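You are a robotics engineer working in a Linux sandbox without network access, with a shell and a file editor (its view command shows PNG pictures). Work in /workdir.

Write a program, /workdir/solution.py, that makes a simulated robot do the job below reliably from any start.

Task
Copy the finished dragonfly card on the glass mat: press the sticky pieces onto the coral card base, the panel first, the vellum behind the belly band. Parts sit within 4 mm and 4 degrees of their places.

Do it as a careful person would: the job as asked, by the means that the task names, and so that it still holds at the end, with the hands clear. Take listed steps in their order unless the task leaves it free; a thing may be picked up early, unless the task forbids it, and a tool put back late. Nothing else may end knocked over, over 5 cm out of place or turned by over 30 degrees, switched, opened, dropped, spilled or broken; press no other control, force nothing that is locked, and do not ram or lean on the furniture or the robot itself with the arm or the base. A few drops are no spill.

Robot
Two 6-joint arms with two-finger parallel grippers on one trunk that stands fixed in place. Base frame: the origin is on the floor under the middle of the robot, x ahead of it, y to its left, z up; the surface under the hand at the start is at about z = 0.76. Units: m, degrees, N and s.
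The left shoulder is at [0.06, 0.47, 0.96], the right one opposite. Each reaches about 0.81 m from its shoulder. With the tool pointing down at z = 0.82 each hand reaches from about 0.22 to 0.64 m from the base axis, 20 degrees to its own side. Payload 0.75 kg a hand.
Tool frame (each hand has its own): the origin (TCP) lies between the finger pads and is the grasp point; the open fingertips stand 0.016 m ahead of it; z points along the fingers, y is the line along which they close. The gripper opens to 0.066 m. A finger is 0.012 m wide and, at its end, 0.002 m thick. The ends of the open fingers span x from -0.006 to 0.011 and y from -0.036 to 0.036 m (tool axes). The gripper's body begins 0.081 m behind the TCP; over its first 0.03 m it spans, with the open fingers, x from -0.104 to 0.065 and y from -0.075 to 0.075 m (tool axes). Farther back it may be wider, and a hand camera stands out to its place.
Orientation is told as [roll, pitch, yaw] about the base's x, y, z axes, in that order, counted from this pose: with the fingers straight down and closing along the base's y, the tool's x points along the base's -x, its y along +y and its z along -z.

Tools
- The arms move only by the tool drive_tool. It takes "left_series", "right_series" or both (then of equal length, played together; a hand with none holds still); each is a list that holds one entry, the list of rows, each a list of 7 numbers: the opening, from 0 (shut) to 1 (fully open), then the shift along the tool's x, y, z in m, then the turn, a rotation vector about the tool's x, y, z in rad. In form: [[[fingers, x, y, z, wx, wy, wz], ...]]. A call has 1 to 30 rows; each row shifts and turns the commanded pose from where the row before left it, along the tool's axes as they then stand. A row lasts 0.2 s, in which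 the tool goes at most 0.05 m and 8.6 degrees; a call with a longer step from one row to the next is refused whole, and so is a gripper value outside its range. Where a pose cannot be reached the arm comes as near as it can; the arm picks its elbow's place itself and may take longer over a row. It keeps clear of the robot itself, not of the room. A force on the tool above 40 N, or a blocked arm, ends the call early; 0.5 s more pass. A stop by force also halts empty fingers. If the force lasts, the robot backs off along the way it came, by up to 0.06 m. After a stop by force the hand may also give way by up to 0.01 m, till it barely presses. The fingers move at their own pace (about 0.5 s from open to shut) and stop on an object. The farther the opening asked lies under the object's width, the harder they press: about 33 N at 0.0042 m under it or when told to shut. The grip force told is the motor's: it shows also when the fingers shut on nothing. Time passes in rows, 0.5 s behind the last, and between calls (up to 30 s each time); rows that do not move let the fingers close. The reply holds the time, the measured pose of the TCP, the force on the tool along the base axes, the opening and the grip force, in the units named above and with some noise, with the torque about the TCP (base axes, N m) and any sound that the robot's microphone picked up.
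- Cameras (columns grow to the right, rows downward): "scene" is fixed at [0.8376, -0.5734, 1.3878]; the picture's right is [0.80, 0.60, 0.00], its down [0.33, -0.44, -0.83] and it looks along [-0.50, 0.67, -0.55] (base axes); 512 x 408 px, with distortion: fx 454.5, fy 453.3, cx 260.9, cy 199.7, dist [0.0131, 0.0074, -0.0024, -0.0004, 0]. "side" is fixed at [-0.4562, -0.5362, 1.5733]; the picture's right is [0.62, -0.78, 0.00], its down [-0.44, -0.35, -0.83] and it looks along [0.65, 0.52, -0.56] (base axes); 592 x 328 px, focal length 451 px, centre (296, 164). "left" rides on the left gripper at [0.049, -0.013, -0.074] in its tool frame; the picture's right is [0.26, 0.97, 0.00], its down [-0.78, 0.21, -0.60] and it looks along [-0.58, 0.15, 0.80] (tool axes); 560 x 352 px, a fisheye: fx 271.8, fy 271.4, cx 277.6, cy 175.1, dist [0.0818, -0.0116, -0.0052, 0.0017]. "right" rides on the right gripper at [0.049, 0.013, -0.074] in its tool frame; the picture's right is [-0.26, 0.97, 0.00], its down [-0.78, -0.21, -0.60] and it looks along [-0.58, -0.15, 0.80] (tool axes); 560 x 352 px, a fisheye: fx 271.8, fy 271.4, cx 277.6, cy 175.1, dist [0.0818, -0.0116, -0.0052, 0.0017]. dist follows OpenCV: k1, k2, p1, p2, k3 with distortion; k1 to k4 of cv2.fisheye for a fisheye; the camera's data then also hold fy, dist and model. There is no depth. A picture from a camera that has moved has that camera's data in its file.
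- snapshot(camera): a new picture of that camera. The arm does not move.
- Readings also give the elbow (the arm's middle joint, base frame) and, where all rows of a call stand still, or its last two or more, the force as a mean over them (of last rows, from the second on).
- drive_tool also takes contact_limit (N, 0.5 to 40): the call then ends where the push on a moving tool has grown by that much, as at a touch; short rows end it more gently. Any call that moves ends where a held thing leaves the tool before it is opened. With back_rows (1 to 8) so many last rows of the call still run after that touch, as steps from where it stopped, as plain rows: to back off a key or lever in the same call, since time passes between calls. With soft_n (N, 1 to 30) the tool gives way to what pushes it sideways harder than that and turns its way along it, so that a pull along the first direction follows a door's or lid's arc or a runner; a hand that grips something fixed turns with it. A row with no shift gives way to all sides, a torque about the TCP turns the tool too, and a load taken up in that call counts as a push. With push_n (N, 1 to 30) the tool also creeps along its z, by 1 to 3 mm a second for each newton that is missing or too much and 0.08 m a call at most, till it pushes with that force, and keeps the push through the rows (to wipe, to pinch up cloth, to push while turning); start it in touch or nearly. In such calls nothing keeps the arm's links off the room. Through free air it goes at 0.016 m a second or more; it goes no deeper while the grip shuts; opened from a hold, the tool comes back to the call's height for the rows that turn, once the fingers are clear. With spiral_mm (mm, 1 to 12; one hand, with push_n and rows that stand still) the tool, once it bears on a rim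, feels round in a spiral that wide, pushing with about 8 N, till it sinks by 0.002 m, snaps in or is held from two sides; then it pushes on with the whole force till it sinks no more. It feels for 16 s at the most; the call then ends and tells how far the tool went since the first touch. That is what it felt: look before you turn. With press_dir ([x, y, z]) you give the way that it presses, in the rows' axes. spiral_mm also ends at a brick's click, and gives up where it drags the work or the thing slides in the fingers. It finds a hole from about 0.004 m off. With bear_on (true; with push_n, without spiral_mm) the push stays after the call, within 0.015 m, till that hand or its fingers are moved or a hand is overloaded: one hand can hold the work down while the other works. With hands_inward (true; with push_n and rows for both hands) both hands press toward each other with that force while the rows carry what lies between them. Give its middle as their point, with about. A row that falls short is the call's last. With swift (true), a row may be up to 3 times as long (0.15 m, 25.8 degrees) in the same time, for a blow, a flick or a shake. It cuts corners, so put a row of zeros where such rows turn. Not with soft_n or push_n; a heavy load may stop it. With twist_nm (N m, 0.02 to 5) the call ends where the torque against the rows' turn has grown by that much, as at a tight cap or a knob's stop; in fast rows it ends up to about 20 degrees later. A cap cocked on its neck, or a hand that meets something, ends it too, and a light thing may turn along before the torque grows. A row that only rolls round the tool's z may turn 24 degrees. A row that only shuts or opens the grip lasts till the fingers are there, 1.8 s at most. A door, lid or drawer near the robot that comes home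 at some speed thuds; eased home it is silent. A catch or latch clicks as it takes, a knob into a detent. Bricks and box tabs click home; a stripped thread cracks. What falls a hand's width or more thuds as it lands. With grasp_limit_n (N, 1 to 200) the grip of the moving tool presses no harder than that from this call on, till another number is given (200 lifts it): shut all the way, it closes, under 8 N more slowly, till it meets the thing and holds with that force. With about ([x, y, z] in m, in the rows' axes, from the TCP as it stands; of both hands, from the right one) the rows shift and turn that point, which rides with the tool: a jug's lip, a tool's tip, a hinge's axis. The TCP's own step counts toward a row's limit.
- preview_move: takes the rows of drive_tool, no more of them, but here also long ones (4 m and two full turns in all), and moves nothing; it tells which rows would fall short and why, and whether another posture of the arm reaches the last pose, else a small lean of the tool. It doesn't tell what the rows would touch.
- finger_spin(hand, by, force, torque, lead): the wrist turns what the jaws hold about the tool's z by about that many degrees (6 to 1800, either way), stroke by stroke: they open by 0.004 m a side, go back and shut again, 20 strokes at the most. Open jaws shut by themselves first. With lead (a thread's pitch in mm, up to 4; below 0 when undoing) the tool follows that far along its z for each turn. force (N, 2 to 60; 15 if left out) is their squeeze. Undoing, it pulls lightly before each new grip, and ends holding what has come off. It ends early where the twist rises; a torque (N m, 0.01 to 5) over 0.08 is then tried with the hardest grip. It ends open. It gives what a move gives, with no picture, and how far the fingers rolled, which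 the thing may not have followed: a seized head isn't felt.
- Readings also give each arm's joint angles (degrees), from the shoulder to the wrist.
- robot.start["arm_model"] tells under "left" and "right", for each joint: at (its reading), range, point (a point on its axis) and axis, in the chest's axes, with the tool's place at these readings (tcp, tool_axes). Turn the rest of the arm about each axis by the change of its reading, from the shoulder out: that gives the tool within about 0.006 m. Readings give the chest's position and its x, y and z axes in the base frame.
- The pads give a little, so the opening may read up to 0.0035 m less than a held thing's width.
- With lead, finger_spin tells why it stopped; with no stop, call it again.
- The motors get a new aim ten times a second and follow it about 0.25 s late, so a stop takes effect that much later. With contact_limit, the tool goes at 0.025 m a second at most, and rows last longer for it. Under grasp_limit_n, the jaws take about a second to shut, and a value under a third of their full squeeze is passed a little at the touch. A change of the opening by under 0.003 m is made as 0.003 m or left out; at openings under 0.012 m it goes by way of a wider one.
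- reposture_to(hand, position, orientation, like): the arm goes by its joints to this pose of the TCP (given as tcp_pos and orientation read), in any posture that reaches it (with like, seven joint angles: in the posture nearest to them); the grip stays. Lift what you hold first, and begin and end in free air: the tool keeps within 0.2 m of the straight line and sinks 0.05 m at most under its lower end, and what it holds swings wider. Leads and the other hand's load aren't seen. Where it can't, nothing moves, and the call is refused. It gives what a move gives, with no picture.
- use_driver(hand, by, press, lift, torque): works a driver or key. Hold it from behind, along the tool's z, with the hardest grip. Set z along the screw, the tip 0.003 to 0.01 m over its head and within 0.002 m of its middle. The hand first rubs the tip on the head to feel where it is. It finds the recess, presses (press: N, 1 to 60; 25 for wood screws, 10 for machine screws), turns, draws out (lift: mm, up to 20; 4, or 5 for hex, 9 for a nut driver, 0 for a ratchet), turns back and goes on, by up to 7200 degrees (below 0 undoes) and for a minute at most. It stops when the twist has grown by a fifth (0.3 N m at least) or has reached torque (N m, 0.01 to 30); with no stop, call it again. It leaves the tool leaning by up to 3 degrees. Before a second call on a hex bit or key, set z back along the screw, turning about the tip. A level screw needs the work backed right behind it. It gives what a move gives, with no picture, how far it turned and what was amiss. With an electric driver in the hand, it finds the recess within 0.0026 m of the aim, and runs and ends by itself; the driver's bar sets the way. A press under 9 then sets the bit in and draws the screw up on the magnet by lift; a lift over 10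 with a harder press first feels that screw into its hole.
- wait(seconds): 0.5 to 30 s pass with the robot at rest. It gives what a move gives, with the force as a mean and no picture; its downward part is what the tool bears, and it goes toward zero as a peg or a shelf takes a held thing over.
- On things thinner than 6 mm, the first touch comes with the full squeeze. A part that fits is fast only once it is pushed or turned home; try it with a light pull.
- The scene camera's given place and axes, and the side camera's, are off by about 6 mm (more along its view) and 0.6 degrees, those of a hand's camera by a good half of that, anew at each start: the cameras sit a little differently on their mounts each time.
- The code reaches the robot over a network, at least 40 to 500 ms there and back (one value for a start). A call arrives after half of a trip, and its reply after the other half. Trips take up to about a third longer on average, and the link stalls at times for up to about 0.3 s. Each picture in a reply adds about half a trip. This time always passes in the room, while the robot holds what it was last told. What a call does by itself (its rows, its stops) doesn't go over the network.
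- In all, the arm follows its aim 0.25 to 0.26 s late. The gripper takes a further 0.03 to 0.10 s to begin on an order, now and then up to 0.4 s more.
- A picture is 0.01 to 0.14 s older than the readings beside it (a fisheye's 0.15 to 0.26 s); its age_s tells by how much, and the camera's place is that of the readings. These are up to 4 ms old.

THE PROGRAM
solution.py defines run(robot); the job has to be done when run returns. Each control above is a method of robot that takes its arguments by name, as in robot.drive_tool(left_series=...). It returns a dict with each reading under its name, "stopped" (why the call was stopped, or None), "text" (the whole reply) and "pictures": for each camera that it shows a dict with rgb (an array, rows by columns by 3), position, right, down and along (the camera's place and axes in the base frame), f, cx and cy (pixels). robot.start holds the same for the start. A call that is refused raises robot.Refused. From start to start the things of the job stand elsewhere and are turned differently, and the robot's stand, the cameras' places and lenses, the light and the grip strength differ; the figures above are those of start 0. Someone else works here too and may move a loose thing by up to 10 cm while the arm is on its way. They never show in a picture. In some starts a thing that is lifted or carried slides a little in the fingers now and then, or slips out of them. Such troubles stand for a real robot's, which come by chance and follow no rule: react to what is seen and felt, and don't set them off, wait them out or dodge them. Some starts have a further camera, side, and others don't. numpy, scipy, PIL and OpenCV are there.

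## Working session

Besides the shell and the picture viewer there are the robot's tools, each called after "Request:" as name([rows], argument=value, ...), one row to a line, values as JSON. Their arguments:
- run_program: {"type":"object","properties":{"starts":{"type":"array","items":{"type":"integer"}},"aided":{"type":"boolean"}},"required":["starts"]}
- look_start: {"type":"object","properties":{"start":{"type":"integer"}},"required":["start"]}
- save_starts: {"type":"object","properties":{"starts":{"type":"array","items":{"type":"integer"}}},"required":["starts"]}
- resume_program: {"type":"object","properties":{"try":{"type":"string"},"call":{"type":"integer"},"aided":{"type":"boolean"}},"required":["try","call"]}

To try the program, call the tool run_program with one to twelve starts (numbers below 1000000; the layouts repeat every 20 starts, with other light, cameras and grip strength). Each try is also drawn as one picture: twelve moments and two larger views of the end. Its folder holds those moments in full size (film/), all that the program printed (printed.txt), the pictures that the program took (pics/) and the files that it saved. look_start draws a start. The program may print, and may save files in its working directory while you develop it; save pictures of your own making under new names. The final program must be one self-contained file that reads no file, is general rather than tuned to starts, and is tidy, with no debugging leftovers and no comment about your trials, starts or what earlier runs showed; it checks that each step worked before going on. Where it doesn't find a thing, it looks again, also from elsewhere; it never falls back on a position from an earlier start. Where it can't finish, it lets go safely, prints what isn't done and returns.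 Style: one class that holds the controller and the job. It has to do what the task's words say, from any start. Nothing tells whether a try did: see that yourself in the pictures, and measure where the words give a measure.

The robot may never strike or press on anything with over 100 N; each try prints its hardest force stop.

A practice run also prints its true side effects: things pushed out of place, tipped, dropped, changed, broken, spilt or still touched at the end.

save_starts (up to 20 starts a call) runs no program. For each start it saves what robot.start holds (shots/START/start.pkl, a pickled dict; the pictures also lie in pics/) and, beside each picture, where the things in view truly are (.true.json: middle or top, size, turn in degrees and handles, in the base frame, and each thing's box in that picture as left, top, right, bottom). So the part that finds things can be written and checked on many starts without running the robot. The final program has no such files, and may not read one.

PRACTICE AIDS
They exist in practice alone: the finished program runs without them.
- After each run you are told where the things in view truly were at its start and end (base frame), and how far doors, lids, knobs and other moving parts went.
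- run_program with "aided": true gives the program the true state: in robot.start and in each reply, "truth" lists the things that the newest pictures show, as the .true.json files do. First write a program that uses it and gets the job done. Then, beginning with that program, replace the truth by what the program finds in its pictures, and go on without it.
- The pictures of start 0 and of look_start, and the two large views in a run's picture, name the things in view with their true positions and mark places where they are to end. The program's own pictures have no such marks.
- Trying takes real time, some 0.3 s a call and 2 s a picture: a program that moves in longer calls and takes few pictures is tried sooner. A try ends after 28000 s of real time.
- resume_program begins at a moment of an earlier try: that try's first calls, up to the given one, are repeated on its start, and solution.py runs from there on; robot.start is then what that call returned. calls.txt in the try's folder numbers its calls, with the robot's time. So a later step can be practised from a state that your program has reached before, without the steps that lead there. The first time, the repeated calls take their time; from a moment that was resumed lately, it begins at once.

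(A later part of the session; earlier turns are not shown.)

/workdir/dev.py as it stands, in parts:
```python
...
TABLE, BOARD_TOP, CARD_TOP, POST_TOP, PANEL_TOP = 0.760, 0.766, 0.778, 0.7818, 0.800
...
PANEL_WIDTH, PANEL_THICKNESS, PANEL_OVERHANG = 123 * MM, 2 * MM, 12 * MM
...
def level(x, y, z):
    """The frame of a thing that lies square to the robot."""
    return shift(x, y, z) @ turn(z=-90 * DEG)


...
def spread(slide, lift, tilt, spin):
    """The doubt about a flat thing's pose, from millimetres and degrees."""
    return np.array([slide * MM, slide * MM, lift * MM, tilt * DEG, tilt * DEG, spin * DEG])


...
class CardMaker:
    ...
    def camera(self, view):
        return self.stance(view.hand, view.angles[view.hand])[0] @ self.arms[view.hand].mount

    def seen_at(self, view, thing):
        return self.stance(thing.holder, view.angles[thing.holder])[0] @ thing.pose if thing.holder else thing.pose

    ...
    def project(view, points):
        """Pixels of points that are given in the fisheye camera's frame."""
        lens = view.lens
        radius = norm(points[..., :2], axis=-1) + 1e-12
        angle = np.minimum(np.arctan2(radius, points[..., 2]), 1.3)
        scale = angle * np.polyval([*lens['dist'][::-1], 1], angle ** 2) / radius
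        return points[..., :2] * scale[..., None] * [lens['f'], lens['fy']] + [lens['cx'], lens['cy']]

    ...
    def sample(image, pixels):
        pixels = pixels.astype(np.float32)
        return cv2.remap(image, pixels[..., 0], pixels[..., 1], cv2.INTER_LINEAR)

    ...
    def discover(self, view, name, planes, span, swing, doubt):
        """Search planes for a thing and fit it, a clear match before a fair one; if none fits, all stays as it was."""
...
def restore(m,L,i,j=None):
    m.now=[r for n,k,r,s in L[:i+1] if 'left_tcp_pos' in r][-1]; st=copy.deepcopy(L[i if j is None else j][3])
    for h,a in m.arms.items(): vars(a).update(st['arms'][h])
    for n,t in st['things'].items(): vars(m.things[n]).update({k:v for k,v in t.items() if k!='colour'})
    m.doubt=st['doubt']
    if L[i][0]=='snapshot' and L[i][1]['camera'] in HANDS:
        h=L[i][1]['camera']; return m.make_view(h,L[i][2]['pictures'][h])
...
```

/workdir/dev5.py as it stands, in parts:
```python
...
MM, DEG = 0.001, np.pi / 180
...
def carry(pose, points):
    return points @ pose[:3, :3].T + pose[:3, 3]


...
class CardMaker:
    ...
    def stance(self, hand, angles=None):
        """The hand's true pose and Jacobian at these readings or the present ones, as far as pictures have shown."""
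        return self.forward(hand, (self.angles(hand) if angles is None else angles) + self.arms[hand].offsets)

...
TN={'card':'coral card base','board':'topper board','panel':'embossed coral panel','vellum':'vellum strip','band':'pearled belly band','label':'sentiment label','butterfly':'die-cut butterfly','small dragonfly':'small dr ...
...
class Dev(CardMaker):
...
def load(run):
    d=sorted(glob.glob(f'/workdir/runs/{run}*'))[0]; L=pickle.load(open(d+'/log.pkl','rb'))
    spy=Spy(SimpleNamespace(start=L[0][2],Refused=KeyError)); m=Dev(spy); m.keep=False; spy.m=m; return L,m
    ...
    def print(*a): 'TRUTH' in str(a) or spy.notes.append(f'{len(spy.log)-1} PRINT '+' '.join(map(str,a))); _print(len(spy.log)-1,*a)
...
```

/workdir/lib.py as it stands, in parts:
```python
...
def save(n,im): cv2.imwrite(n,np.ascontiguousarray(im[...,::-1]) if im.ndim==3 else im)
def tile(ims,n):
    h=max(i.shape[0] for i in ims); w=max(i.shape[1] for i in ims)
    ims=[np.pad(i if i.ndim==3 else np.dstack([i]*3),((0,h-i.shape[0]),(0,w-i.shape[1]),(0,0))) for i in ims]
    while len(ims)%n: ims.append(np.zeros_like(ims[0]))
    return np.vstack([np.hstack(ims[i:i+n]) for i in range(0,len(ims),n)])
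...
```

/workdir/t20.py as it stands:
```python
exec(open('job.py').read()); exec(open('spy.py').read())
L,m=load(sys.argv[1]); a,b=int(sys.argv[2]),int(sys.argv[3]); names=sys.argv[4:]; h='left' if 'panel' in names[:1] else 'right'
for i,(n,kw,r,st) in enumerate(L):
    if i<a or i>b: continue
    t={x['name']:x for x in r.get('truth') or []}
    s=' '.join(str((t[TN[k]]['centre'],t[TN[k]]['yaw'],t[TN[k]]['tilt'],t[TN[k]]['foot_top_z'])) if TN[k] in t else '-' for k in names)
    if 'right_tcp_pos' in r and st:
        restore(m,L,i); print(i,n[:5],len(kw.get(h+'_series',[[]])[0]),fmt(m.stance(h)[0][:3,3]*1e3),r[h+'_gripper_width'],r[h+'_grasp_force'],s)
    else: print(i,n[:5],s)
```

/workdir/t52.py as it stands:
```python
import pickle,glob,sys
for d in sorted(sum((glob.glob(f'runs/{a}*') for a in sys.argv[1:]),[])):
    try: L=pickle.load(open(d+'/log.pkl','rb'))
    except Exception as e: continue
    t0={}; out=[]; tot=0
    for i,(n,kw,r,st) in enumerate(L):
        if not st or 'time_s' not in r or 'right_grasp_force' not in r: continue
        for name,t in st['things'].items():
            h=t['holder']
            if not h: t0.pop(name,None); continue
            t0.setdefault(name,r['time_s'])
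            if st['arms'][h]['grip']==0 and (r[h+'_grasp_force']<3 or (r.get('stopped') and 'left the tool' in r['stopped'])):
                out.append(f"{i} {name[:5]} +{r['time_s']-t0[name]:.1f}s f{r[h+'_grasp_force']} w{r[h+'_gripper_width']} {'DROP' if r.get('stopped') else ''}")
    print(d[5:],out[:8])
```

View /workdir/v/a.png

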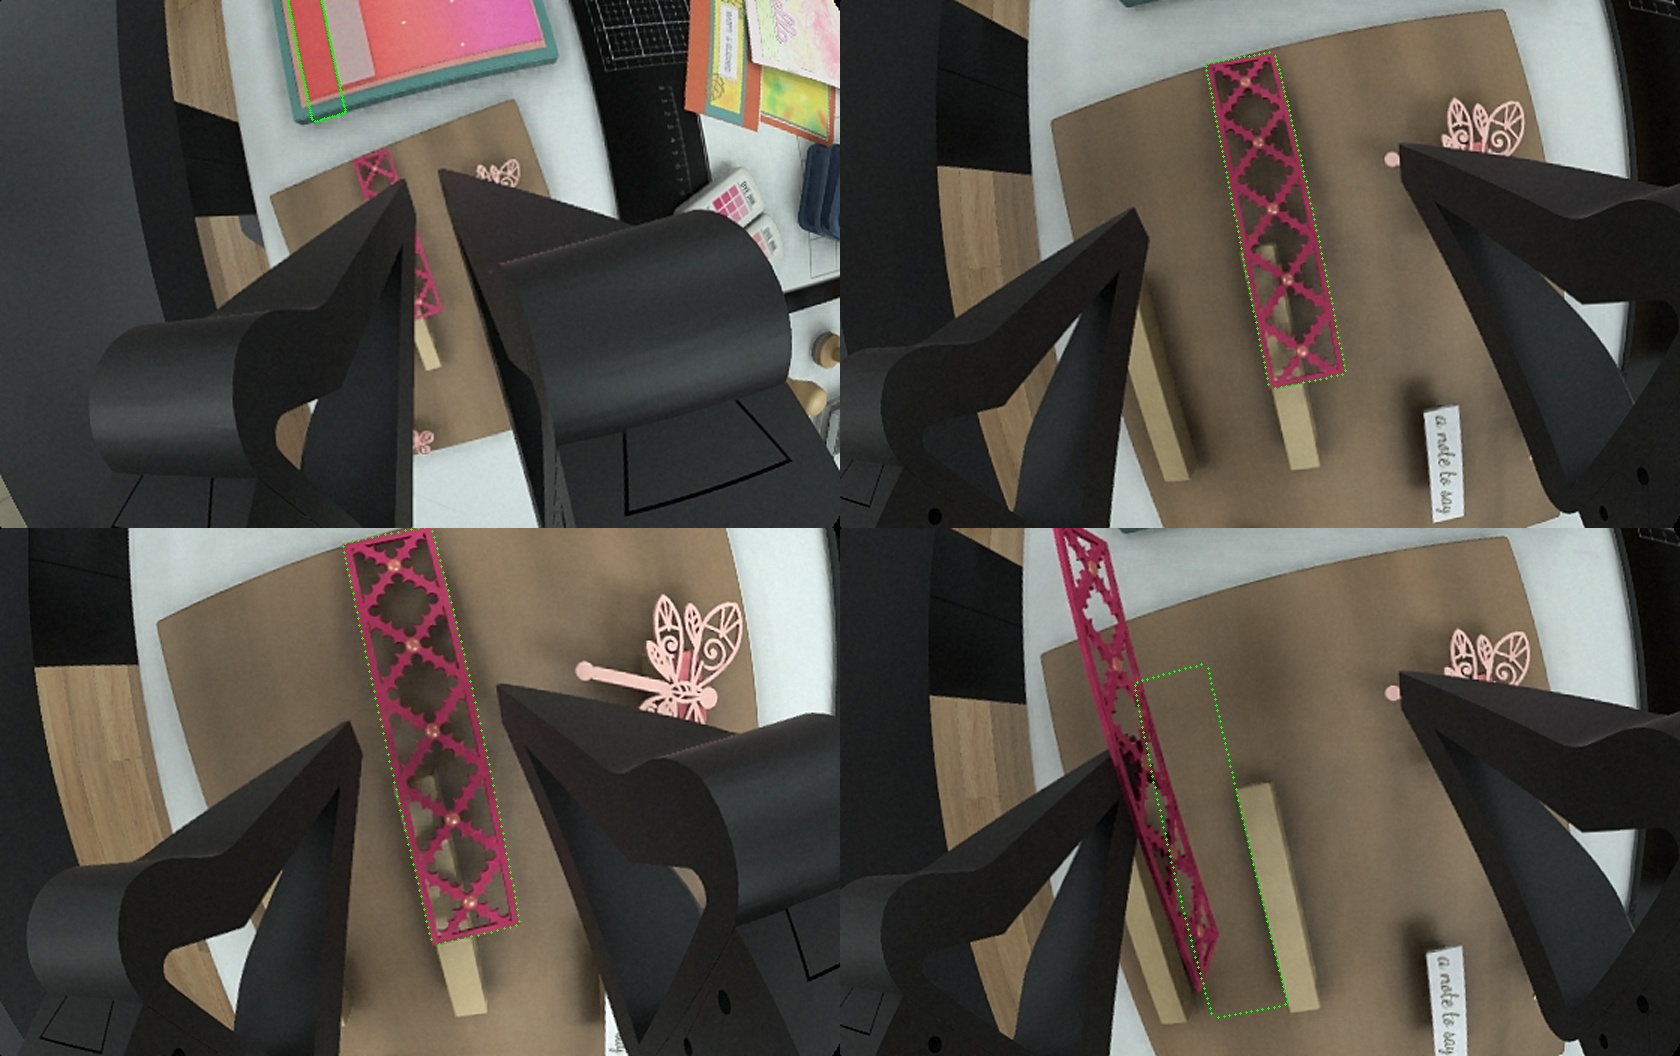

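```bash
cd /workdir && grep -l "left the tool" runs/*/calls.txt runs/*/notes.txt runs/*/printed.txt 2>/dev/null | cut -d/ -f2 | sort -u; grep -H "STOPPED.*left the tool" runs/*/notes.txt | cut -c1-140; python t52.py 04 05 2>&1 | grep -v "\[\]" | cut -c1-330
```

```text
018_start0
019_start0
020_start0
021_start0
022_start0
023_start0
028_start0
034_start0
036_start18
037_start0
041_start8
042_start1
042_start18
044_start18
048_start1
050_start18
051_start3
052_start15
052_start16
054_start16
055_start23
055_start29
055_start32
runs/034_start0/notes.txt:113 STOPPED stopped in row 11 (right hand): the held thing left the tool; the commanded pose is now the measured o
runs/034_start0/notes.txt:129 STOPPED stopped in row 10 (right hand): the held thing left the tool; the commanded pose is now the measured o
runs/034_start0/notes.txt:181 STOPPED stopped in row 8 (right hand): the held thing left the tool; the commanded pose is now the measured on
runs/034_start0/notes.txt:250 STOPPED stopped in row 12 (right hand): the held thing left the tool; the commanded pose is now the measured o
runs/036_start18/notes.txt:22 STOPPED stopped in row 7 (right hand): the held thing left the tool; the commanded pose is now the measured on
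runs/037_start0/notes.txt:137 STOPPED stopped in row 6 (right hand): the held thing left the tool; the commanded pose is now the measured on
runs/037_start0/notes.txt:150 STOPPED stopped in row 6 (right hand): the held thing left the tool; the commanded pose is now the measured on
runs/037_start0/notes.txt:165 STOPPED stopped in row 7 (right hand): the held thing left the tool; the commanded pose is now the measured on
runs/037_start0/notes.txt:183 STOPPED stopped in row 6 (right hand): the held thing left the tool; the commanded pose is now the measured on
runs/037_start0/notes.txt:200 STOPPED stopped in row 8 (right hand): the held thing left the tool; the commanded pose is now the measured on
runs/037_start0/notes.txt:217 STOPPED stopped in row 5 (right hand): the held thing left the tool; the commanded pose is now the measured on
runs/037_start0/notes.txt:231 STOPPED stopped in row 7 (right hand): the held thing left the tool; the commanded pose is now the measured on
runs/037_start0/notes.txt:248 STOPPED stopped in row 13 (right hand): the held thing left the tool; the commanded pose is now the measured o
runs/037_start0/notes.txt:265 STOPPED stopped in row 6 (right hand): the held thing left the tool; the commanded pose is now the measured on
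runs/041_start8/notes.txt:25 STOPPED stopped in row 12 (right hand): the held thing left the tool; the commanded pose is now the measured on
runs/042_start1/notes.txt:159 STOPPED stopped in row 12 (right hand): the held thing left the tool; the commanded pose is now the measured o
runs/042_start1/notes.txt:205 STOPPED stopped in row 8 (right hand): the held thing left the tool; the commanded pose is now the measured on
runs/042_start18/notes.txt:128 STOPPED stopped in row 17 (right hand): the held thing left the tool; the commanded pose is now the measured 
runs/042_start18/notes.txt:176 STOPPED stopped in row 5 (right hand): the held thing left the tool; the commanded pose is now the measured o
runs/042_start18/notes.txt:203 STOPPED stopped in row 7 (right hand): the held thing left the tool; the commanded pose is now the measured o
runs/042_start18/notes.txt:219 STOPPED stopped in row 6 (right hand): the held thing left the tool; the commanded pose is now the measured o
runs/042_start18/notes.txt:239 STOPPED stopped in row 8 (right hand): the held thing left the tool; the commanded pose is now the measured o
runs/042_start18/notes.txt:255 STOPPED stopped in row 8 (right hand): the held thing left the tool; the commanded pose is now the measured o
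runs/042_start18/notes.txt:289 STOPPED stopped in row 5 (right hand): the held thing left the tool; the commanded pose is now the measured o
runs/048_start1/notes.txt:30 STOPPED stopped in row 13 (right hand): the held thing left the tool; the commanded pose is now the measured on
runs/050_start18/notes.txt:221 STOPPED stopped in row 14 (right hand): the held thing left the tool; the commanded pose is now the measured 
runs/051_start3/notes.txt:323 STOPPED stopped in row 6 (right hand): the held thing left the tool; the commanded pose is now the measured on
runs/052_start15/notes.txt:166 STOPPED stopped in row 8 (right hand): the held thing left the tool; the commanded pose is now the measured o
runs/052_start15/notes.txt:184 STOPPED stopped in row 7 (right hand): the held thing left the tool; the commanded pose is now the measured o
runs/052_start15/notes.txt:267 STOPPED stopped in row 30 (right hand): the held thing left the tool; the commanded pose is now the measured 
runs/052_start15/notes.txt:280 STOPPED stopped in row 22 (right hand): the held thing left the tool; the commanded pose is now the measured 
runs/052_start15/notes.txt:297 STOPPED stopped in row 8 (right hand): the held thing left the tool; the commanded pose is now the measured o
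runs/052_start15/notes.txt:316 STOPPED stopped in row 17 (right hand): the held thing left the tool; the commanded pose is now the measured 
runs/052_start15/notes.txt:331 STOPPED stopped in row 24 (right hand): the held thing left the tool; the commanded pose is now the measured 
runs/052_start16/notes.txt:231 STOPPED stopped in row 13 (right hand): the held thing left the tool; the commanded pose is now the measured 
runs/052_start16/notes.txt:247 STOPPED stopped in row 22 (right hand): the held thing left the tool; the commanded pose is now the measured 
runs/052_start16/notes.txt:266 STOPPED stopped in row 7 (right hand): the held thing left the tool; the commanded pose is now the measured o
runs/052_start16/notes.txt:303 STOPPED stopped in row 8 (right hand): the held thing left the tool; the commanded pose is now the measured o
runs/052_start16/notes.txt:338 STOPPED stopped in row 13 (right hand): the held thing left the tool; the commanded pose is now the measured 
runs/054_start16/notes.txt:255 STOPPED stopped in row 7 (right hand): the held thing left the tool; the commanded pose is now the measured o
runs/054_start16/notes.txt:390 STOPPED stopped in row 4 (right hand): the held thing left the tool; the commanded pose is now the measured o
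runs/055_start23/notes.txt:213 STOPPED stopped in row 10 (right hand): the held thing left the tool; the commanded pose is now the measured 
runs/055_start29/notes.txt:329 STOPPED stopped in row 5 (right hand): the held thing left the tool; the commanded pose is now the measured o
runs/055_start29/notes.txt:396 STOPPED stopped in row 9 (right hand): the held thing left the tool; the commanded pose is now the measured o
runs/055_start32/notes.txt:323 STOPPED stopped in row 5 (right hand): the held thing left the tool; the commanded pose is now the measured o
042_start1 ['159 vellu +0.0s f9.9 w0.0 DROP', '177 vellu +7.4s f2.9 w0.0269 ', '179 vellu +14.2s f2.6 w0.0269 ', '182 vellu +17.2s f2.8 w0.0269 ', '205 vellu +0.0s f14.4 w0.0 DROP', '270 band +5.8s f2.8 w0.0266 ', '272 band +8.6s f2.6 w0.0266 ', '277 band +16.6s f2.7 w0.0266 ']
042_start18 ['128 vellu +0.0s f0.0 w0.0097 DROP', '176 vellu +0.0s f0.0 w0.0107 DROP', '203 vellu +0.0s f0.1 w0.0097 DROP', '219 vellu +0.0s f11.0 w0.0 DROP', '239 vellu +0.0s f0.1 w0.0001 DROP', '255 vellu +0.0s f15.7 w0.0 DROP', '289 vellu +0.0s f0.4 w0.0 DROP']
047_start18 ['128 vellu +0.0s f0.0 w0.0097 DROP']
048_start1 ['26 vellu +17.2s f2.6 w0.0269 ', '28 vellu +20.5s f2.7 w0.0269 ', '29 vellu +22.1s f2.9 w0.0269 ', '30 vellu +25.9s f0.1 w0.0146 DROP']
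048_start4 ['24 vellu +2.5s f2.6 w0.0269 ']
050_start18 ['221 band +7.8s f15.5 w0.0 DROP']
051_start3 ['323 label +5.4s f19.4 w0.0 DROP']
052_start15 ['166 vellu +2.8s f0.0 w0.0067 DROP', '184 vellu +2.5s f0.1 w0.0116 DROP', '267 vellu +7.6s f0.0 w0.0 DROP', '280 vellu +5.6s f0.0 w0.0116 DROP', '297 vellu +2.8s f0.1 w0.0073 DROP', '316 vellu +5.0s f0.1 w0.0 DROP', '331 vellu +6.0s f0.1 w0.0073 DROP']
052_start16 ['120 vellu +9.4s f0.1 w0.0269 ', '231 vellu +4.3s f0.1 w0.0009 DROP', '247 vellu +6.3s f0.0 w0.0 DROP', '266 vellu +11.9s f0.0 w0.0073 DROP', '303 vellu +2.6s f0.1 w0.0117 DROP', '338 vellu +13.5s f0.0 w0.0 DROP']
054_start16 ['255 band +6.2s f2.4 w0.0 DROP', '340 large +10.9s f0.1 w0.0007 ', '390 large +2.7s f0.0 w0.0007 DROP', '451 large +11.9s f0.1 w0.0003 ']
055_start22 ['229 band +11.3s f0.0 w0.0006 ', '322 large +11.9s f0.0 w0.0006 ']
055_start23 ['213 band +6.6s f1.4 w0.0 DROP']
055_start29 ['223 band +7.8s f0.2 w0.0009 ', '329 large +2.1s f0.0 w0.0212 DROP', '396 label +6.1s f18.9 w0.0 DROP']
055_start30 ['223 band +9.9s f2.2 w0.0 ']
055_start32 ['323 large +2.6s f0.1 w0.004 DROP']
```

```bash
cd /workdir && cat lib.py | head -40; python - <<'E'
import pickle
L=pickle.load(open('runs/055_start23/log.pkl','rb'))
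for i in (211,212,213,233,234,235,236): print(i,L[i][0],list(L[i][2].get('pictures',{})), L[i][2]['text'][:100].replace('\n',' '))
E
ls runs/055_start23/pics | head -20; ls runs/055_start23/film
```

```text
import numpy as np, cv2, pickle, json, glob
def camR(p): return np.array([p['right'],p['down'],p['along']],float)
def proj_cam(p,X):
    X=np.asarray(X,float)
    z=X[...,2]
    fy=p.get('fy',p['f']); d=p.get('dist')
    if p.get('model')=='fisheye':
        r=np.hypot(X[...,0],X[...,1])+1e-12
        th=np.arctan2(r,z); t2=th*th
        td=th*(1+t2*(d[0]+t2*(d[1]+t2*(d[2]+t2*d[3]))))
        x=X[...,0]/r*td; y=X[...,1]/r*td
    else:
        x=X[...,0]/z; y=X[...,1]/z
        if d is not None:
            r2=x*x+y*y; k=1+r2*(d[0]+r2*(d[1]+r2*d[4]))
            x,y=x*k+2*d[2]*x*y+d[3]*(r2+2*x*x), y*k+d[2]*(r2+2*y*y)+2*d[3]*x*y
    return np.stack([p['f']*x+p['cx'],fy*y+p['cy']],-1)
def proj(p,W): return proj_cam(p,(np.asarray(W,float)-np.asarray(p['position']))@camR(p).T)
def rect(p,c,yaw,w,h,res,z):
    # picture: right = local -y , up = local +x  (as seen by the robot), yaw = turn of local x
    nx,ny=int(w/res),int(h/res)
    u,v=np.meshgrid((np.arange(nx)-nx/2+.5)*res,(np.arange(ny)-ny/2+.5)*res)
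    lx,ly=-v,-u
    a=np.radians(yaw)
    W=np.stack([c[0]+lx*np.cos(a)-ly*np.sin(a),c[1]+lx*np.sin(a)+ly*np.cos(a),np.full_like(u,z)],-1)
    q=proj(p,W).astype(np.float32)
    return cv2.remap(p['rgb'],q[...,0],q[...,1],cv2.INTER_CUBIC)
def start(s): return pickle.load(open(f'/workdir/shots/{s}/start.pkl','rb'))
def truth(s):
    T={}
    for f in glob.glob(f'/workdir/shots/{s}/pics/*.true.json'):
        for t in json.load(open(f))['things']: T[t['name']]=t
    return T
def save(n,im): cv2.imwrite(n,np.ascontiguousarray(im[...,::-1]) if im.ndim==3 else im)
def tile(ims,n):
    h=max(i.shape[0] for i in ims); w=max(i.shape[1] for i in ims)
    ims=[np.pad(i if i.ndim==3 else np.dstack([i]*3),((0,h-i.shape[0]),(0,w-i.shape[1]),(0,0))) for i in ims]
    while len(ims)%n: ims.append(np.zeros_like(ims[0]))
    return np.vstack([np.hstack(ims[i:i+n]) for i in range(0,len(ims),n)])
def pics(run):
211 drive_tool [] time_s: 452.1 left_tcp_pos: [0.3785, 0.2873, 1.0131] left_orientation: [3.9, 33.7, 96.2] left_ft_for
212 drive_tool [] time_s: 455.2 left_tcp_pos: [0.3785, 0.2873, 1.0131] left_orientation: [3.9, 33.7, 96.2] left_ft_for
213 drive_tool [] time_s: 458.7 left_tcp_pos: [0.3785, 0.2873, 1.0131] left_orientation: [3.9, 33.7, 96.2] left_ft_for
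233 drive_tool [] time_s: 498.7 left_tcp_pos: [0.3785, 0.2873, 1.0131] left_orientation: [3.9, 33.7, 96.2] left_ft_for
234 drive_tool [] time_s: 500.6 left_tcp_pos: [0.3785, 0.2873, 1.0131] left_orientation: [3.9, 33.7, 96.2] left_ft_for
235 drive_tool [] time_s: 503.2 left_tcp_pos: [0.3785, 0.2873, 1.0131] left_orientation: [3.9, 33.7, 96.2] left_ft_for
236 drive_tool [] time_s: 505.3 left_tcp_pos: [0.3785, 0.2873, 1.0131] left_orientation: [3.9, 33.7, 96.2] left_ft_for
000_left.json
000_left.png
000_right.json
000_right.png
000_scene.json
000_scene.png
000_side.json
000_side.png
005_right.json
005_right.png
007_right.json
007_right.png
010_right.json
010_right.png
012_left.json
012_left.png
015_left.json
015_left.png
017_left.json
017_left.png
00_0s.png
01_38s.png
02_65s.png
03_105s.png
04_136s.png
05_190s.png
06_243s.png
07_345s.png
08_428s.png
09_591s.png
10_692s.png
11_788s.png
```

```bash
cd /workdir && python t20.py 050_start18 218 223 band; echo; python t20.py 051_start3 320 325 label; echo; python t20.py 055_start23 210 215 band; echo; python t20.py 055_start29 393 398 label; echo; python t20.py 054_start16 252 257 band; grep -n -E "INJECT|FELL" runs/054_start16/notes.txt runs/055_start29/notes.txt
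```

```text
218 drive 1 [372.0 -265.9 779.6] 0.0264 5.4 ([0.369, -0.27, 0.783], -91.0, 0, [0.782, 0.783])
219 drive 1 [372.5 -265.0 780.0] 0.0263 9.7 ([0.37, -0.269, 0.783], -91.0, 0, [0.782, 0.784])
220 drive 12 [371.7 -267.3 802.2] 0.0263 9.2 ([0.368, -0.271, 0.805], -91.0, 0, [0.804, 0.806])
221 drive 27 [351.9 -106.5 802.0] 0.0 15.5 ([0.352, -0.143, 0.768], -90.0, 7, [0.76, 0.776])
222 drive 1 [351.9 -106.1 802.3] 0.0081 0.1 ([0.352, -0.143, 0.768], -90.0, 7, [0.76, 0.776])
223 drive 12 [357.0 -101.7 825.3] 0.0081 0.1 ([0.352, -0.143, 0.768], -90.0, 7, [0.76, 0.776])

320 drive 1 [406.4 -279.3 781.5] 0.0133 4.5 ([0.407, -0.277, 0.784], -83.0, 0, [0.782, 0.785])
321 drive 1 [406.1 -279.8 781.3] 0.0129 9.5 ([0.407, -0.277, 0.783], -83.0, 0, [0.782, 0.785])
322 drive 12 [406.5 -279.2 804.9] 0.0129 9.3 ([0.407, -0.277, 0.807], -83.0, 0, [0.805, 0.808])
323 drive 25 [408.3 -247.3 804.5] 0.0 19.4 ([0.407, -0.265, 0.783], -83.0, 0, [0.782, 0.785])
324 drive 1 [408.1 -247.0 804.7] 0.0082 0.0 ([0.407, -0.265, 0.783], -83.0, 0, [0.782, 0.785])
325 drive 13 [414.6 -244.5 826.2] 0.0082 0.2 ([0.407, -0.265, 0.783], -83.0, 0, [0.782, 0.785])

210 drive 1 [344.5 -233.7 779.5] 0.0263 6.4 ([0.345, -0.232, 0.783], -83.0, 1, [0.782, 0.784])
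211 drive 1 [344.4 -234.0 779.4] 0.0263 8.5 ([0.345, -0.232, 0.783], -83.0, 1, [0.782, 0.784])
212 drive 12 [346.0 -234.3 803.8] 0.0263 8.4 ([0.347, -0.233, 0.807], -83.0, 1, [0.806, 0.808])
213 drive 21 [342.8 -135.7 803.2] 0.0 1.4 ([0.344, -0.175, 0.78], -82.0, 12, [0.768, 0.793])
214 drive 1 [342.6 -136.9 802.5] 0.0079 0.0 ([0.344, -0.175, 0.78], -82.0, 12, [0.768, 0.793])
215 drive 13 [348.3 -131.9 825.9] 0.0079 0.1 ([0.344, -0.175, 0.78], -82.0, 12, [0.768, 0.793])

393 drive 1 [409.2 -182.0 782.5] 0.013 4.0 ([0.405, -0.182, 0.784], -88.0, 0, [0.782, 0.785])
394 drive 1 [409.4 -181.9 782.6] 0.0128 8.1 ([0.405, -0.182, 0.784], -88.0, 0, [0.782, 0.785])
395 drive 12 [410.2 -181.3 805.7] 0.0128 9.6 ([0.406, -0.182, 0.807], -88.0, 0, [0.805, 0.808])
396 drive 22 [418.6 -91.3 804.0] 0.0 18.9 ([0.411, -0.126, 0.769], -90.0, 0, [0.768, 0.771])
397 drive 1 [418.0 -91.3 804.0] 0.0079 0.0 ([0.411, -0.126, 0.769], -90.0, 0, [0.768, 0.771])
398 drive 11 [423.8 -87.7 827.5] 0.0079 0.0 ([0.411, -0.126, 0.769], -90.0, 0, [0.768, 0.771])

252 drive 1 [331.0 -95.1 776.6] 0.0264 7.0 ([0.339, -0.095, 0.777], -90.0, 8, [0.768, 0.786])
253 drive 1 [331.0 -95.4 776.5] 0.0262 9.0 ([0.339, -0.096, 0.777], -90.0, 8, [0.768, 0.786])
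254 drive 12 [332.3 -94.4 800.8] 0.0262 9.6 ([0.341, -0.095, 0.801], -90.0, 8, [0.792, 0.81])
255 drive 12 [332.2 -21.7 801.3] 0.0 2.4 ([0.341, -0.053, 0.781], -89.0, 0, [0.78, 0.782])
256 drive 1 [332.4 -21.9 801.2] 0.008 0.1 ([0.341, -0.053, 0.781], -89.0, 0, [0.78, 0.782])
257 drive 11 [336.8 -17.2 825.6] 0.008 0.0 ([0.341, -0.053, 0.781], -89.0, 0, [0.78, 0.782])
runs/054_start16/notes.txt:12:213 INJECT band 0.25 [328.6 -191.0 805.7 -0.3 -0.4 -91.1]
runs/054_start16/notes.txt:15:215 FELL band 0.25 T[0.336, -0.191, 0.78] -90.0 t11
runs/054_start16/notes.txt:31:234 INJECT band 0.5 [329.9 -96.7 806.0 0.2 -5.1 -89.7]
runs/054_start16/notes.txt:34:236 FELL band 0.5 T[0.338, -0.096, 0.777] -90.0 t7
runs/054_start16/notes.txt:155:338 INJECT large dragonfly 0.2 [395.5 -156.9 810.0 0.1 -0.0 -91.2]
runs/054_start16/notes.txt:158:340 FELL large dragonfly 0.2 T[0.404, -0.156, 0.77] -91.0 t6
runs/054_start16/notes.txt:239:449 INJECT large dragonfly 0.5 [362.0 -63.7 803.2 2.9 -0.8 -89.4]
runs/054_start16/notes.txt:242:451 FELL large dragonfly 0.5 T[0.372, -0.061, 0.782] -85.0 t2
runs/055_start29/notes.txt:101:221 INJECT band 0.03 [352.9 -123.8 806.7 0.2 0.0 -87.8]
runs/055_start29/notes.txt:104:223 FELL band 0.03 T[0.348, -0.124, 0.783] -88.0 t0
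runs/055_start29/notes.txt:155:308 INJECT large dragonfly 0.16 [416.2 -41.4 812.3 0.1 0.3 -88.2]
runs/055_start29/notes.txt:158:310 FELL large dragonfly 0.16 T[0.414, -0.04, 0.775] -89.0 t17
runs/055_start29/notes.txt:304:509 INJECT butterfly 0.08 [332.6 -203.2 810.9 -0.1 0.2 -87.5]
runs/055_start29/notes.txt:307:511 FELL butterfly 0.08 T[0.329, -0.202, 0.77] -88.0 t0
```

```bash
cd /workdir && cat > t63.py <<'E'
from dev5 import *
import os
for d in sorted(glob.glob('runs/05[0-5]_*')):
    if not os.path.exists(d+'/log.pkl'): continue
    try: L,m=load(os.path.basename(d)+'/../'+os.path.basename(d))
    except Exception as e: print(d,e); continue
    out={}; prev=None
    for i,(n,kw,r,st) in enumerate(L):
        if not st or 'right_tcp_pos' not in r: continue
        held=[(k,t['holder']) for k,t in st['things'].items() if t['holder']]
        if not held: prev=None; continue
        k,h=held[0]
        t={x['name']:x for x in r.get('truth') or []}.get(TN[k])
        if not t or k=='vellum' or st['arms'][h]['grip']>0: continue
        m.now=r; m.arms[h].offsets=st['arms'][h]['offsets']
        rel=(np.array(t['centre'])-m.stance(h)[0][:3,3])/MM
        if k=='panel': rel=carry(inv(m.stance(h)[0]),np.array(t['centre']))/MM
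        if prev is None: prev=rel; out.setdefault(k,[]).append([])
        out[k][-1].append(rel-prev)
    print(d[5:],' '.join(f"{k[:3]}:"+'/'.join('%.0f'%np.array(x)[:,2].min() if k!='panel' else '%.0f'%norm(x,axis=1).max() for x in v) for k,v in out.items()))
E
python t63.py
```

```text
050_start0 pan:3 ban:-1 lar:-1 lab:-0 sma:-1 but:-0
050_start1 pan:3 ban:-2 lar:-2 lab:-2 sma:0 but:-1
050_start18 pan:5 ban:-37/-0 lar:-1 lab:-2 sma:-0 but:-0
050_start8 pan:2 ban:-1 lar:-1 lab:-1 sma:-1 but:-0/-0
051_start11 pan:2 ban:-1 lar:-0 lab:-1 sma:-0 but:-1
051_start2 pan:3 ban:-1 lar:-1 lab:-2 sma:-1 but:-1
051_start3 pan:3 ban:-1 lar:-1 lab:-23/-2 sma:-1 but:-0
051_start5 pan:3 ban:-1 lar:-1 lab:-1 sma:-1 but:-1
051_start6 pan:3 ban:-1 lar:-1 lab:-1 sma:0 but:0
051_start9 pan:2 ban:-1 lar:-1 lab:-0 sma:-1 but:0/-1
052_start12 pan:6/4/4/1/2/5/1/7
052_start13 pan:1/1 ban:-0 lar:-0 lab:0 sma:-0 but:-0
052_start14 pan:2 ban:-2 lar:-1 lab:-1 sma:-1 but:-1
052_start15 pan:3
052_start16 pan:2
052_start17 pan:1 ban:-0 lar:-0 lab:-1 sma:-1 but:0
052_start19 pan:3 ban:-1 lar:-1 lab:-0 sma:-2 but:0
053_start12 pan:3 ban:-0 lar:-1 lab:-1 sma:-1 but:0
053_start15 pan:3 ban:-1 lar:-1 lab:-4 sma:-1 but:-2
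053_start16 pan:2 ban:0 lar:0 lab:-0 sma:-0 but:-0
054_start16 pan:2 ban:-25/-29/-21 lar:-37/-5/-18/-0
055_start21 pan:2 ban:-25
055_start22 pan:3 ban:-26/-0 lar:-24/-0
055_start23 pan:3 ban:-27
055_start24 pan:2 ban:-1 lar:-36
055_start25 pan:4
055_start26 pan:2 ban:-23/-1
055_start27 pan:3 ban:-1 lar:-1 lab:-27/-0 sma:-22/-1
055_start28 pan:3 ban:-1 lar:-26
055_start29 pan:3 ban:-24/-3 lar:-37/-13/-1 lab:-36/-1 sma:-0 but:-40/0
055_start30 pan:3 ban:-37/-0 lar:-37/-1 lab:-1
055_start31 pan:2 ban:-1 lar:-1 lab:-24/-1 sma:-21/-0
055_start32 pan:3 ban:-28/-1 lar:-40/-11/-0 lab:-23/-0 sma:-23/-0
```

```bash
cd /workdir && for s in 24 28; do echo == $s; awk '/INJECT large/{f=1} f' runs/055_start$s/notes.txt | grep -v "FAIL 0.[0-3]" | cut -c1-175 | head -32; done
```

```text
== 24
282 INJECT large dragonfly 0.45 [437.7 -97.9 807.0 -0.2 -0.3 -90.8]
283   grip r 52.5 -> 0.0522 0.0
284   grip r 0.0 -> 0.0 15.4
284 FELL large dragonfly 0.45 T[0.439, -0.098, 0.769] -90.0 t19
284 PRINT Working on the large dragonfly: injected.
284 RECOVER
285   grip r 8.0 -> 0.008 0.2
286 find_topper large dragonfly t=594
288   fit r large dragonfly FAIL 0.40 [396.2 3.3 777.3 7.5 -7.0 114.0] d [1.5 -0.5 -6.7 7.5 -7.1 -0.8] T[0.439, -0.098, 0.769] -90.0 t19
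294   fit r large dragonfly FAIL 0.43 [589.1 -69.0 782.5 19.5 -5.9 112.9] d [0.4 -3.0 -1.5 19.5 -5.7 1.8] T[0.439, -0.098, 0.769] -90.0 t19
300 PRINT Stopped: the large dragonfly is not to be seen. Not done: large dragonfly, label, small dragonfly, butterfly.
300 give_up t=631
300 RECOVER
301   grip r 16.0 -> 0.016 0.0
302 park right t=637
== 28
294 INJECT large dragonfly 0.03 [414.7 -227.0 810.4 -0.2 -0.1 -82.3]
295   grip r 52.5 -> 0.0522 0.0
296   grip r 0.0 -> 0.0 15.5
296 FELL large dragonfly 0.03 T[0.413, -0.228, 0.783] -81.0 t36
296 PRINT Working on the large dragonfly: injected.
296 RECOVER
297   grip r 8.0 -> 0.008 0.0
298 find_topper large dragonfly t=583
300   fit r large dragonfly ok 0.75 [414.4 -226.6 781.9 -17.3 14.0 -80.3] d [1.3 0.3 -2.1 -16.8 14.3 -0.8] T[0.413, -0.228, 0.783] -81.0 t36
302   grip r 66.0 -> 0.066 0.1
305   fit r large dragonfly ok 0.92 [414.5 -229.2 782.6 28.8 -0.5 -81.6] d [-1.3 -1.5 -1.4 28.7 -1.5 -4.0] T[0.413, -0.228, 0.783] -81.0 t36
307   fit r large dragonfly ok 0.82 [413.1 -229.2 784.4 34.7 -0.2 -81.9] d [-0.2 -0.4 2.2 5.9 0.1 -0.5] T[0.413, -0.228, 0.783] -81.0 t36
307  in_place large dragonfly False [206.9 57.8 -0.1 34.6 2.5 8.5]
307 pick large dragonfly t=601
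308   grip r 62.5 -> 0.063 0.2
310   fit r large dragonfly ok 0.69 [412.3 -229.2 784.6 34.6 -0.1 -81.8] d [-0.1 -0.5 0.6 -0.1 0.1 0.1] T[0.413, -0.228, 0.783] -81.0 t36
316   alight 6 [0.3 1.0 0.6 0.2 -0.4 0.2]
317 TRUTH MOVED topper board [0.369, -0.291, 0.771] -81.0 [0.364, -0.291, 0.771] -80.0
317   grip r 0.0 -> 0.0211 6.2
317 PRINT Working on the large dragonfly: the fingers missed the large dragonfly.
317 RECOVER
318   grip r 29.1 -> 0.0291 0.1
319 find_topper large dragonfly t=627
322   grip r 66.0 -> 0.066 0.1
323   fit r large dragonfly ok 0.83 [411.8 -228.6 784.5 34.6 -0.8 -80.5] d [-0.7 -0.4 0.1 0.0 0.2 1.5] T[0.412, -0.227, 0.783] -80.0 t36
323  in_place large dragonfly False [206.5 56.5 0.0 34.5 2.3 10.1]
323 pick large dragonfly t=632
324   grip r 62.5 -> 0.063 0.0
326   fit r large dragonfly ok 0.82 [411.4 -229.0 784.3 34.8 -0.7 -80.4] d [0.3 -0.5 0.1 0.2 0.1 0.0] T[0.412, -0.227, 0.783] -80.0 t36
330   alight 4 [0.3 -0.1 -0.0 0.1 -0.0 0.1]
331   grip r 0.0 -> 0.0219 3.8
331 PRINT Working on the large dragonfly: the fingers missed the large dragonfly.
```

```bash
cd /workdir && python - <<'E'
import pickle,lib,numpy as np
ims=[]
for run,idx in (('055_start24',(288,290,292)),('055_start28',(300,305,310))):
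    L=pickle.load(open(f'runs/{run}/log.pkl','rb'))
    for i in idx: ims.append(lib.lab(L[i][2]['pictures']['right']['rgb'].copy(),f'{run[-2:]}:{i}'))
lib.save('v/a.png',lib.tile(ims,3))
E
```

```text
(no output)
```

View /workdir/v/a.png

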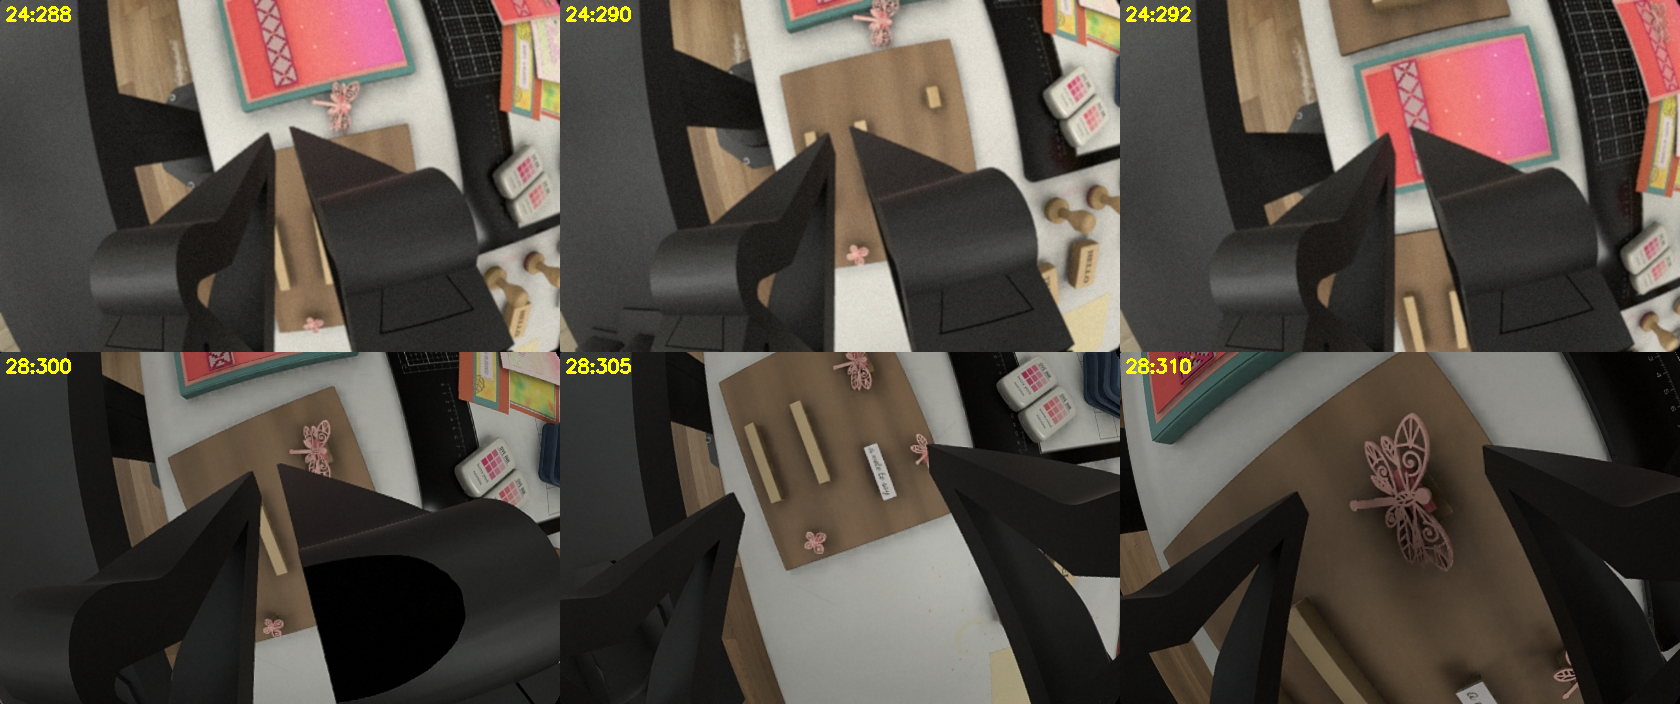

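```bash
cd /workdir && cat > t64.py <<'E'
from dev import *
# texture of the band: true and false fits
for run,idx in (('055_start23',(198,201,217,223,225,228,247,249,252,268)),('055_start22',None),('055_start30',None),('055_start21',None)):
    L,m=load(run)
    if idx is None: idx=[int(l.split()[0]) for l in open(f'runs/{run}/notes.txt') if 'fit r band ok' in l][:9]
    out=[]
    for i in idx:
        v=restore(m,L,i,i+1); t=m.things['band']
        px=m.project(v,carry(inv(m.camera(v))@m.seen_at(v,t),t.points*[.8,.5,0]))[None]
        val=m.sample(v.even@t.colour,px)[0]; cl=m.sample(v.clear,px)[0]>.99
        d=np.abs(val-np.roll(val,2))[cl&np.roll(cl,2)]
        out.append('%d:%.0f/%.1f'%(i,np.ptp(np.percentile(val[cl],[15,85])),np.median(d)))
    print(run,out)
# colours
L,m=load('055_start24')
for col in [(1,-1,0),(1,-.7,0),(1,-.5,-.3)]:
  for i in (288,290):
    v=restore(m,L,i); t=m.things['large dragonfly']; t.colour=np.float32(col); m.robot.notes=[]
    planes=[level(.39,-.098-(.1 if i==290 else 0),h+t.thickness) for h in (CARD_TOP+PANEL_THICKNESS,BOARD_TOP)]
    print(col,i,m.discover(v,t.name,planes,(.12,.14),np.pi,spread(3,6,6,4)),m.robot.notes[-1][:110])
E
python t64.py
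```

```text
055_start23 ['198:38/16.7', '201:41/18.0', '217:12/0.5', '223:29/14.3', '225:46/20.9', '228:48/20.2', '247:1/0.5', '249:1/0.6', '252:2/0.7', '268:1/0.5']
055_start22 ['213:37/14.9', '216:39/17.7', '233:24/13.0', '239:33/12.6', '241:45/15.4', '244:50/17.8', '255:52/20.3', '257:55/18.8', '269:45/17.8']
055_start30 ['207:39/16.5', '210:43/17.6', '227:27/13.9', '231:44/18.9', '234:45/19.9', '247:57/22.4', '249:60/18.0', '262:49/16.9', '301:48/18.0']
055_start21 ['189:37/17.0', '192:42/17.7', '211:1/0.7', '214:2/0.7', '217:2/0.6', '228:1/0.6', '231:1/0.7', '242:1/0.6', '245:2/0.5']
(1, -1, 0) 288 True 0   fit r large dragonfly ok 0.76 [438.3 -99.7 776.3 5.0 13.5 -90.8] d [-0.8 0.6 -7.7 4.7 13.6 1.8] T[0.467, -
(1, -1, 0) 290 True 0   fit r large dragonfly ok 0.69 [437.7 -105.3 783.5 2.9 5.6 -91.8] d [0.1 0.1 -0.5 2.9 5.7 1.2] T[0.467, -0.
(1, -0.7, 0) 288 True 0   fit r large dragonfly ok 0.86 [438.6 -99.4 774.2 4.7 13.2 -90.7] d [0.7 -0.6 4.2 4.4 13.3 1.9] T[0.467, -0
(1, -0.7, 0) 290 True 0   fit r large dragonfly ok 0.81 [437.8 -105.4 783.5 1.9 5.8 -91.5] d [0.2 0.2 -0.5 1.8 5.9 1.5] T[0.467, -0.
(1, -0.5, -0.3) 288 True 0   fit r large dragonfly ok 0.86 [438.2 -99.9 776.7 3.7 14.6 -90.6] d [-0.5 0.6 -7.3 3.3 14.7 2.1] T[0.467, -
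(1, -0.5, -0.3) 290 True 0   fit r large dragonfly ok 0.82 [437.8 -105.3 783.5 2.1 5.7 -91.6] d [0.2 0.2 -0.5 2.0 5.7 1.5] T[0.467, -0.
```

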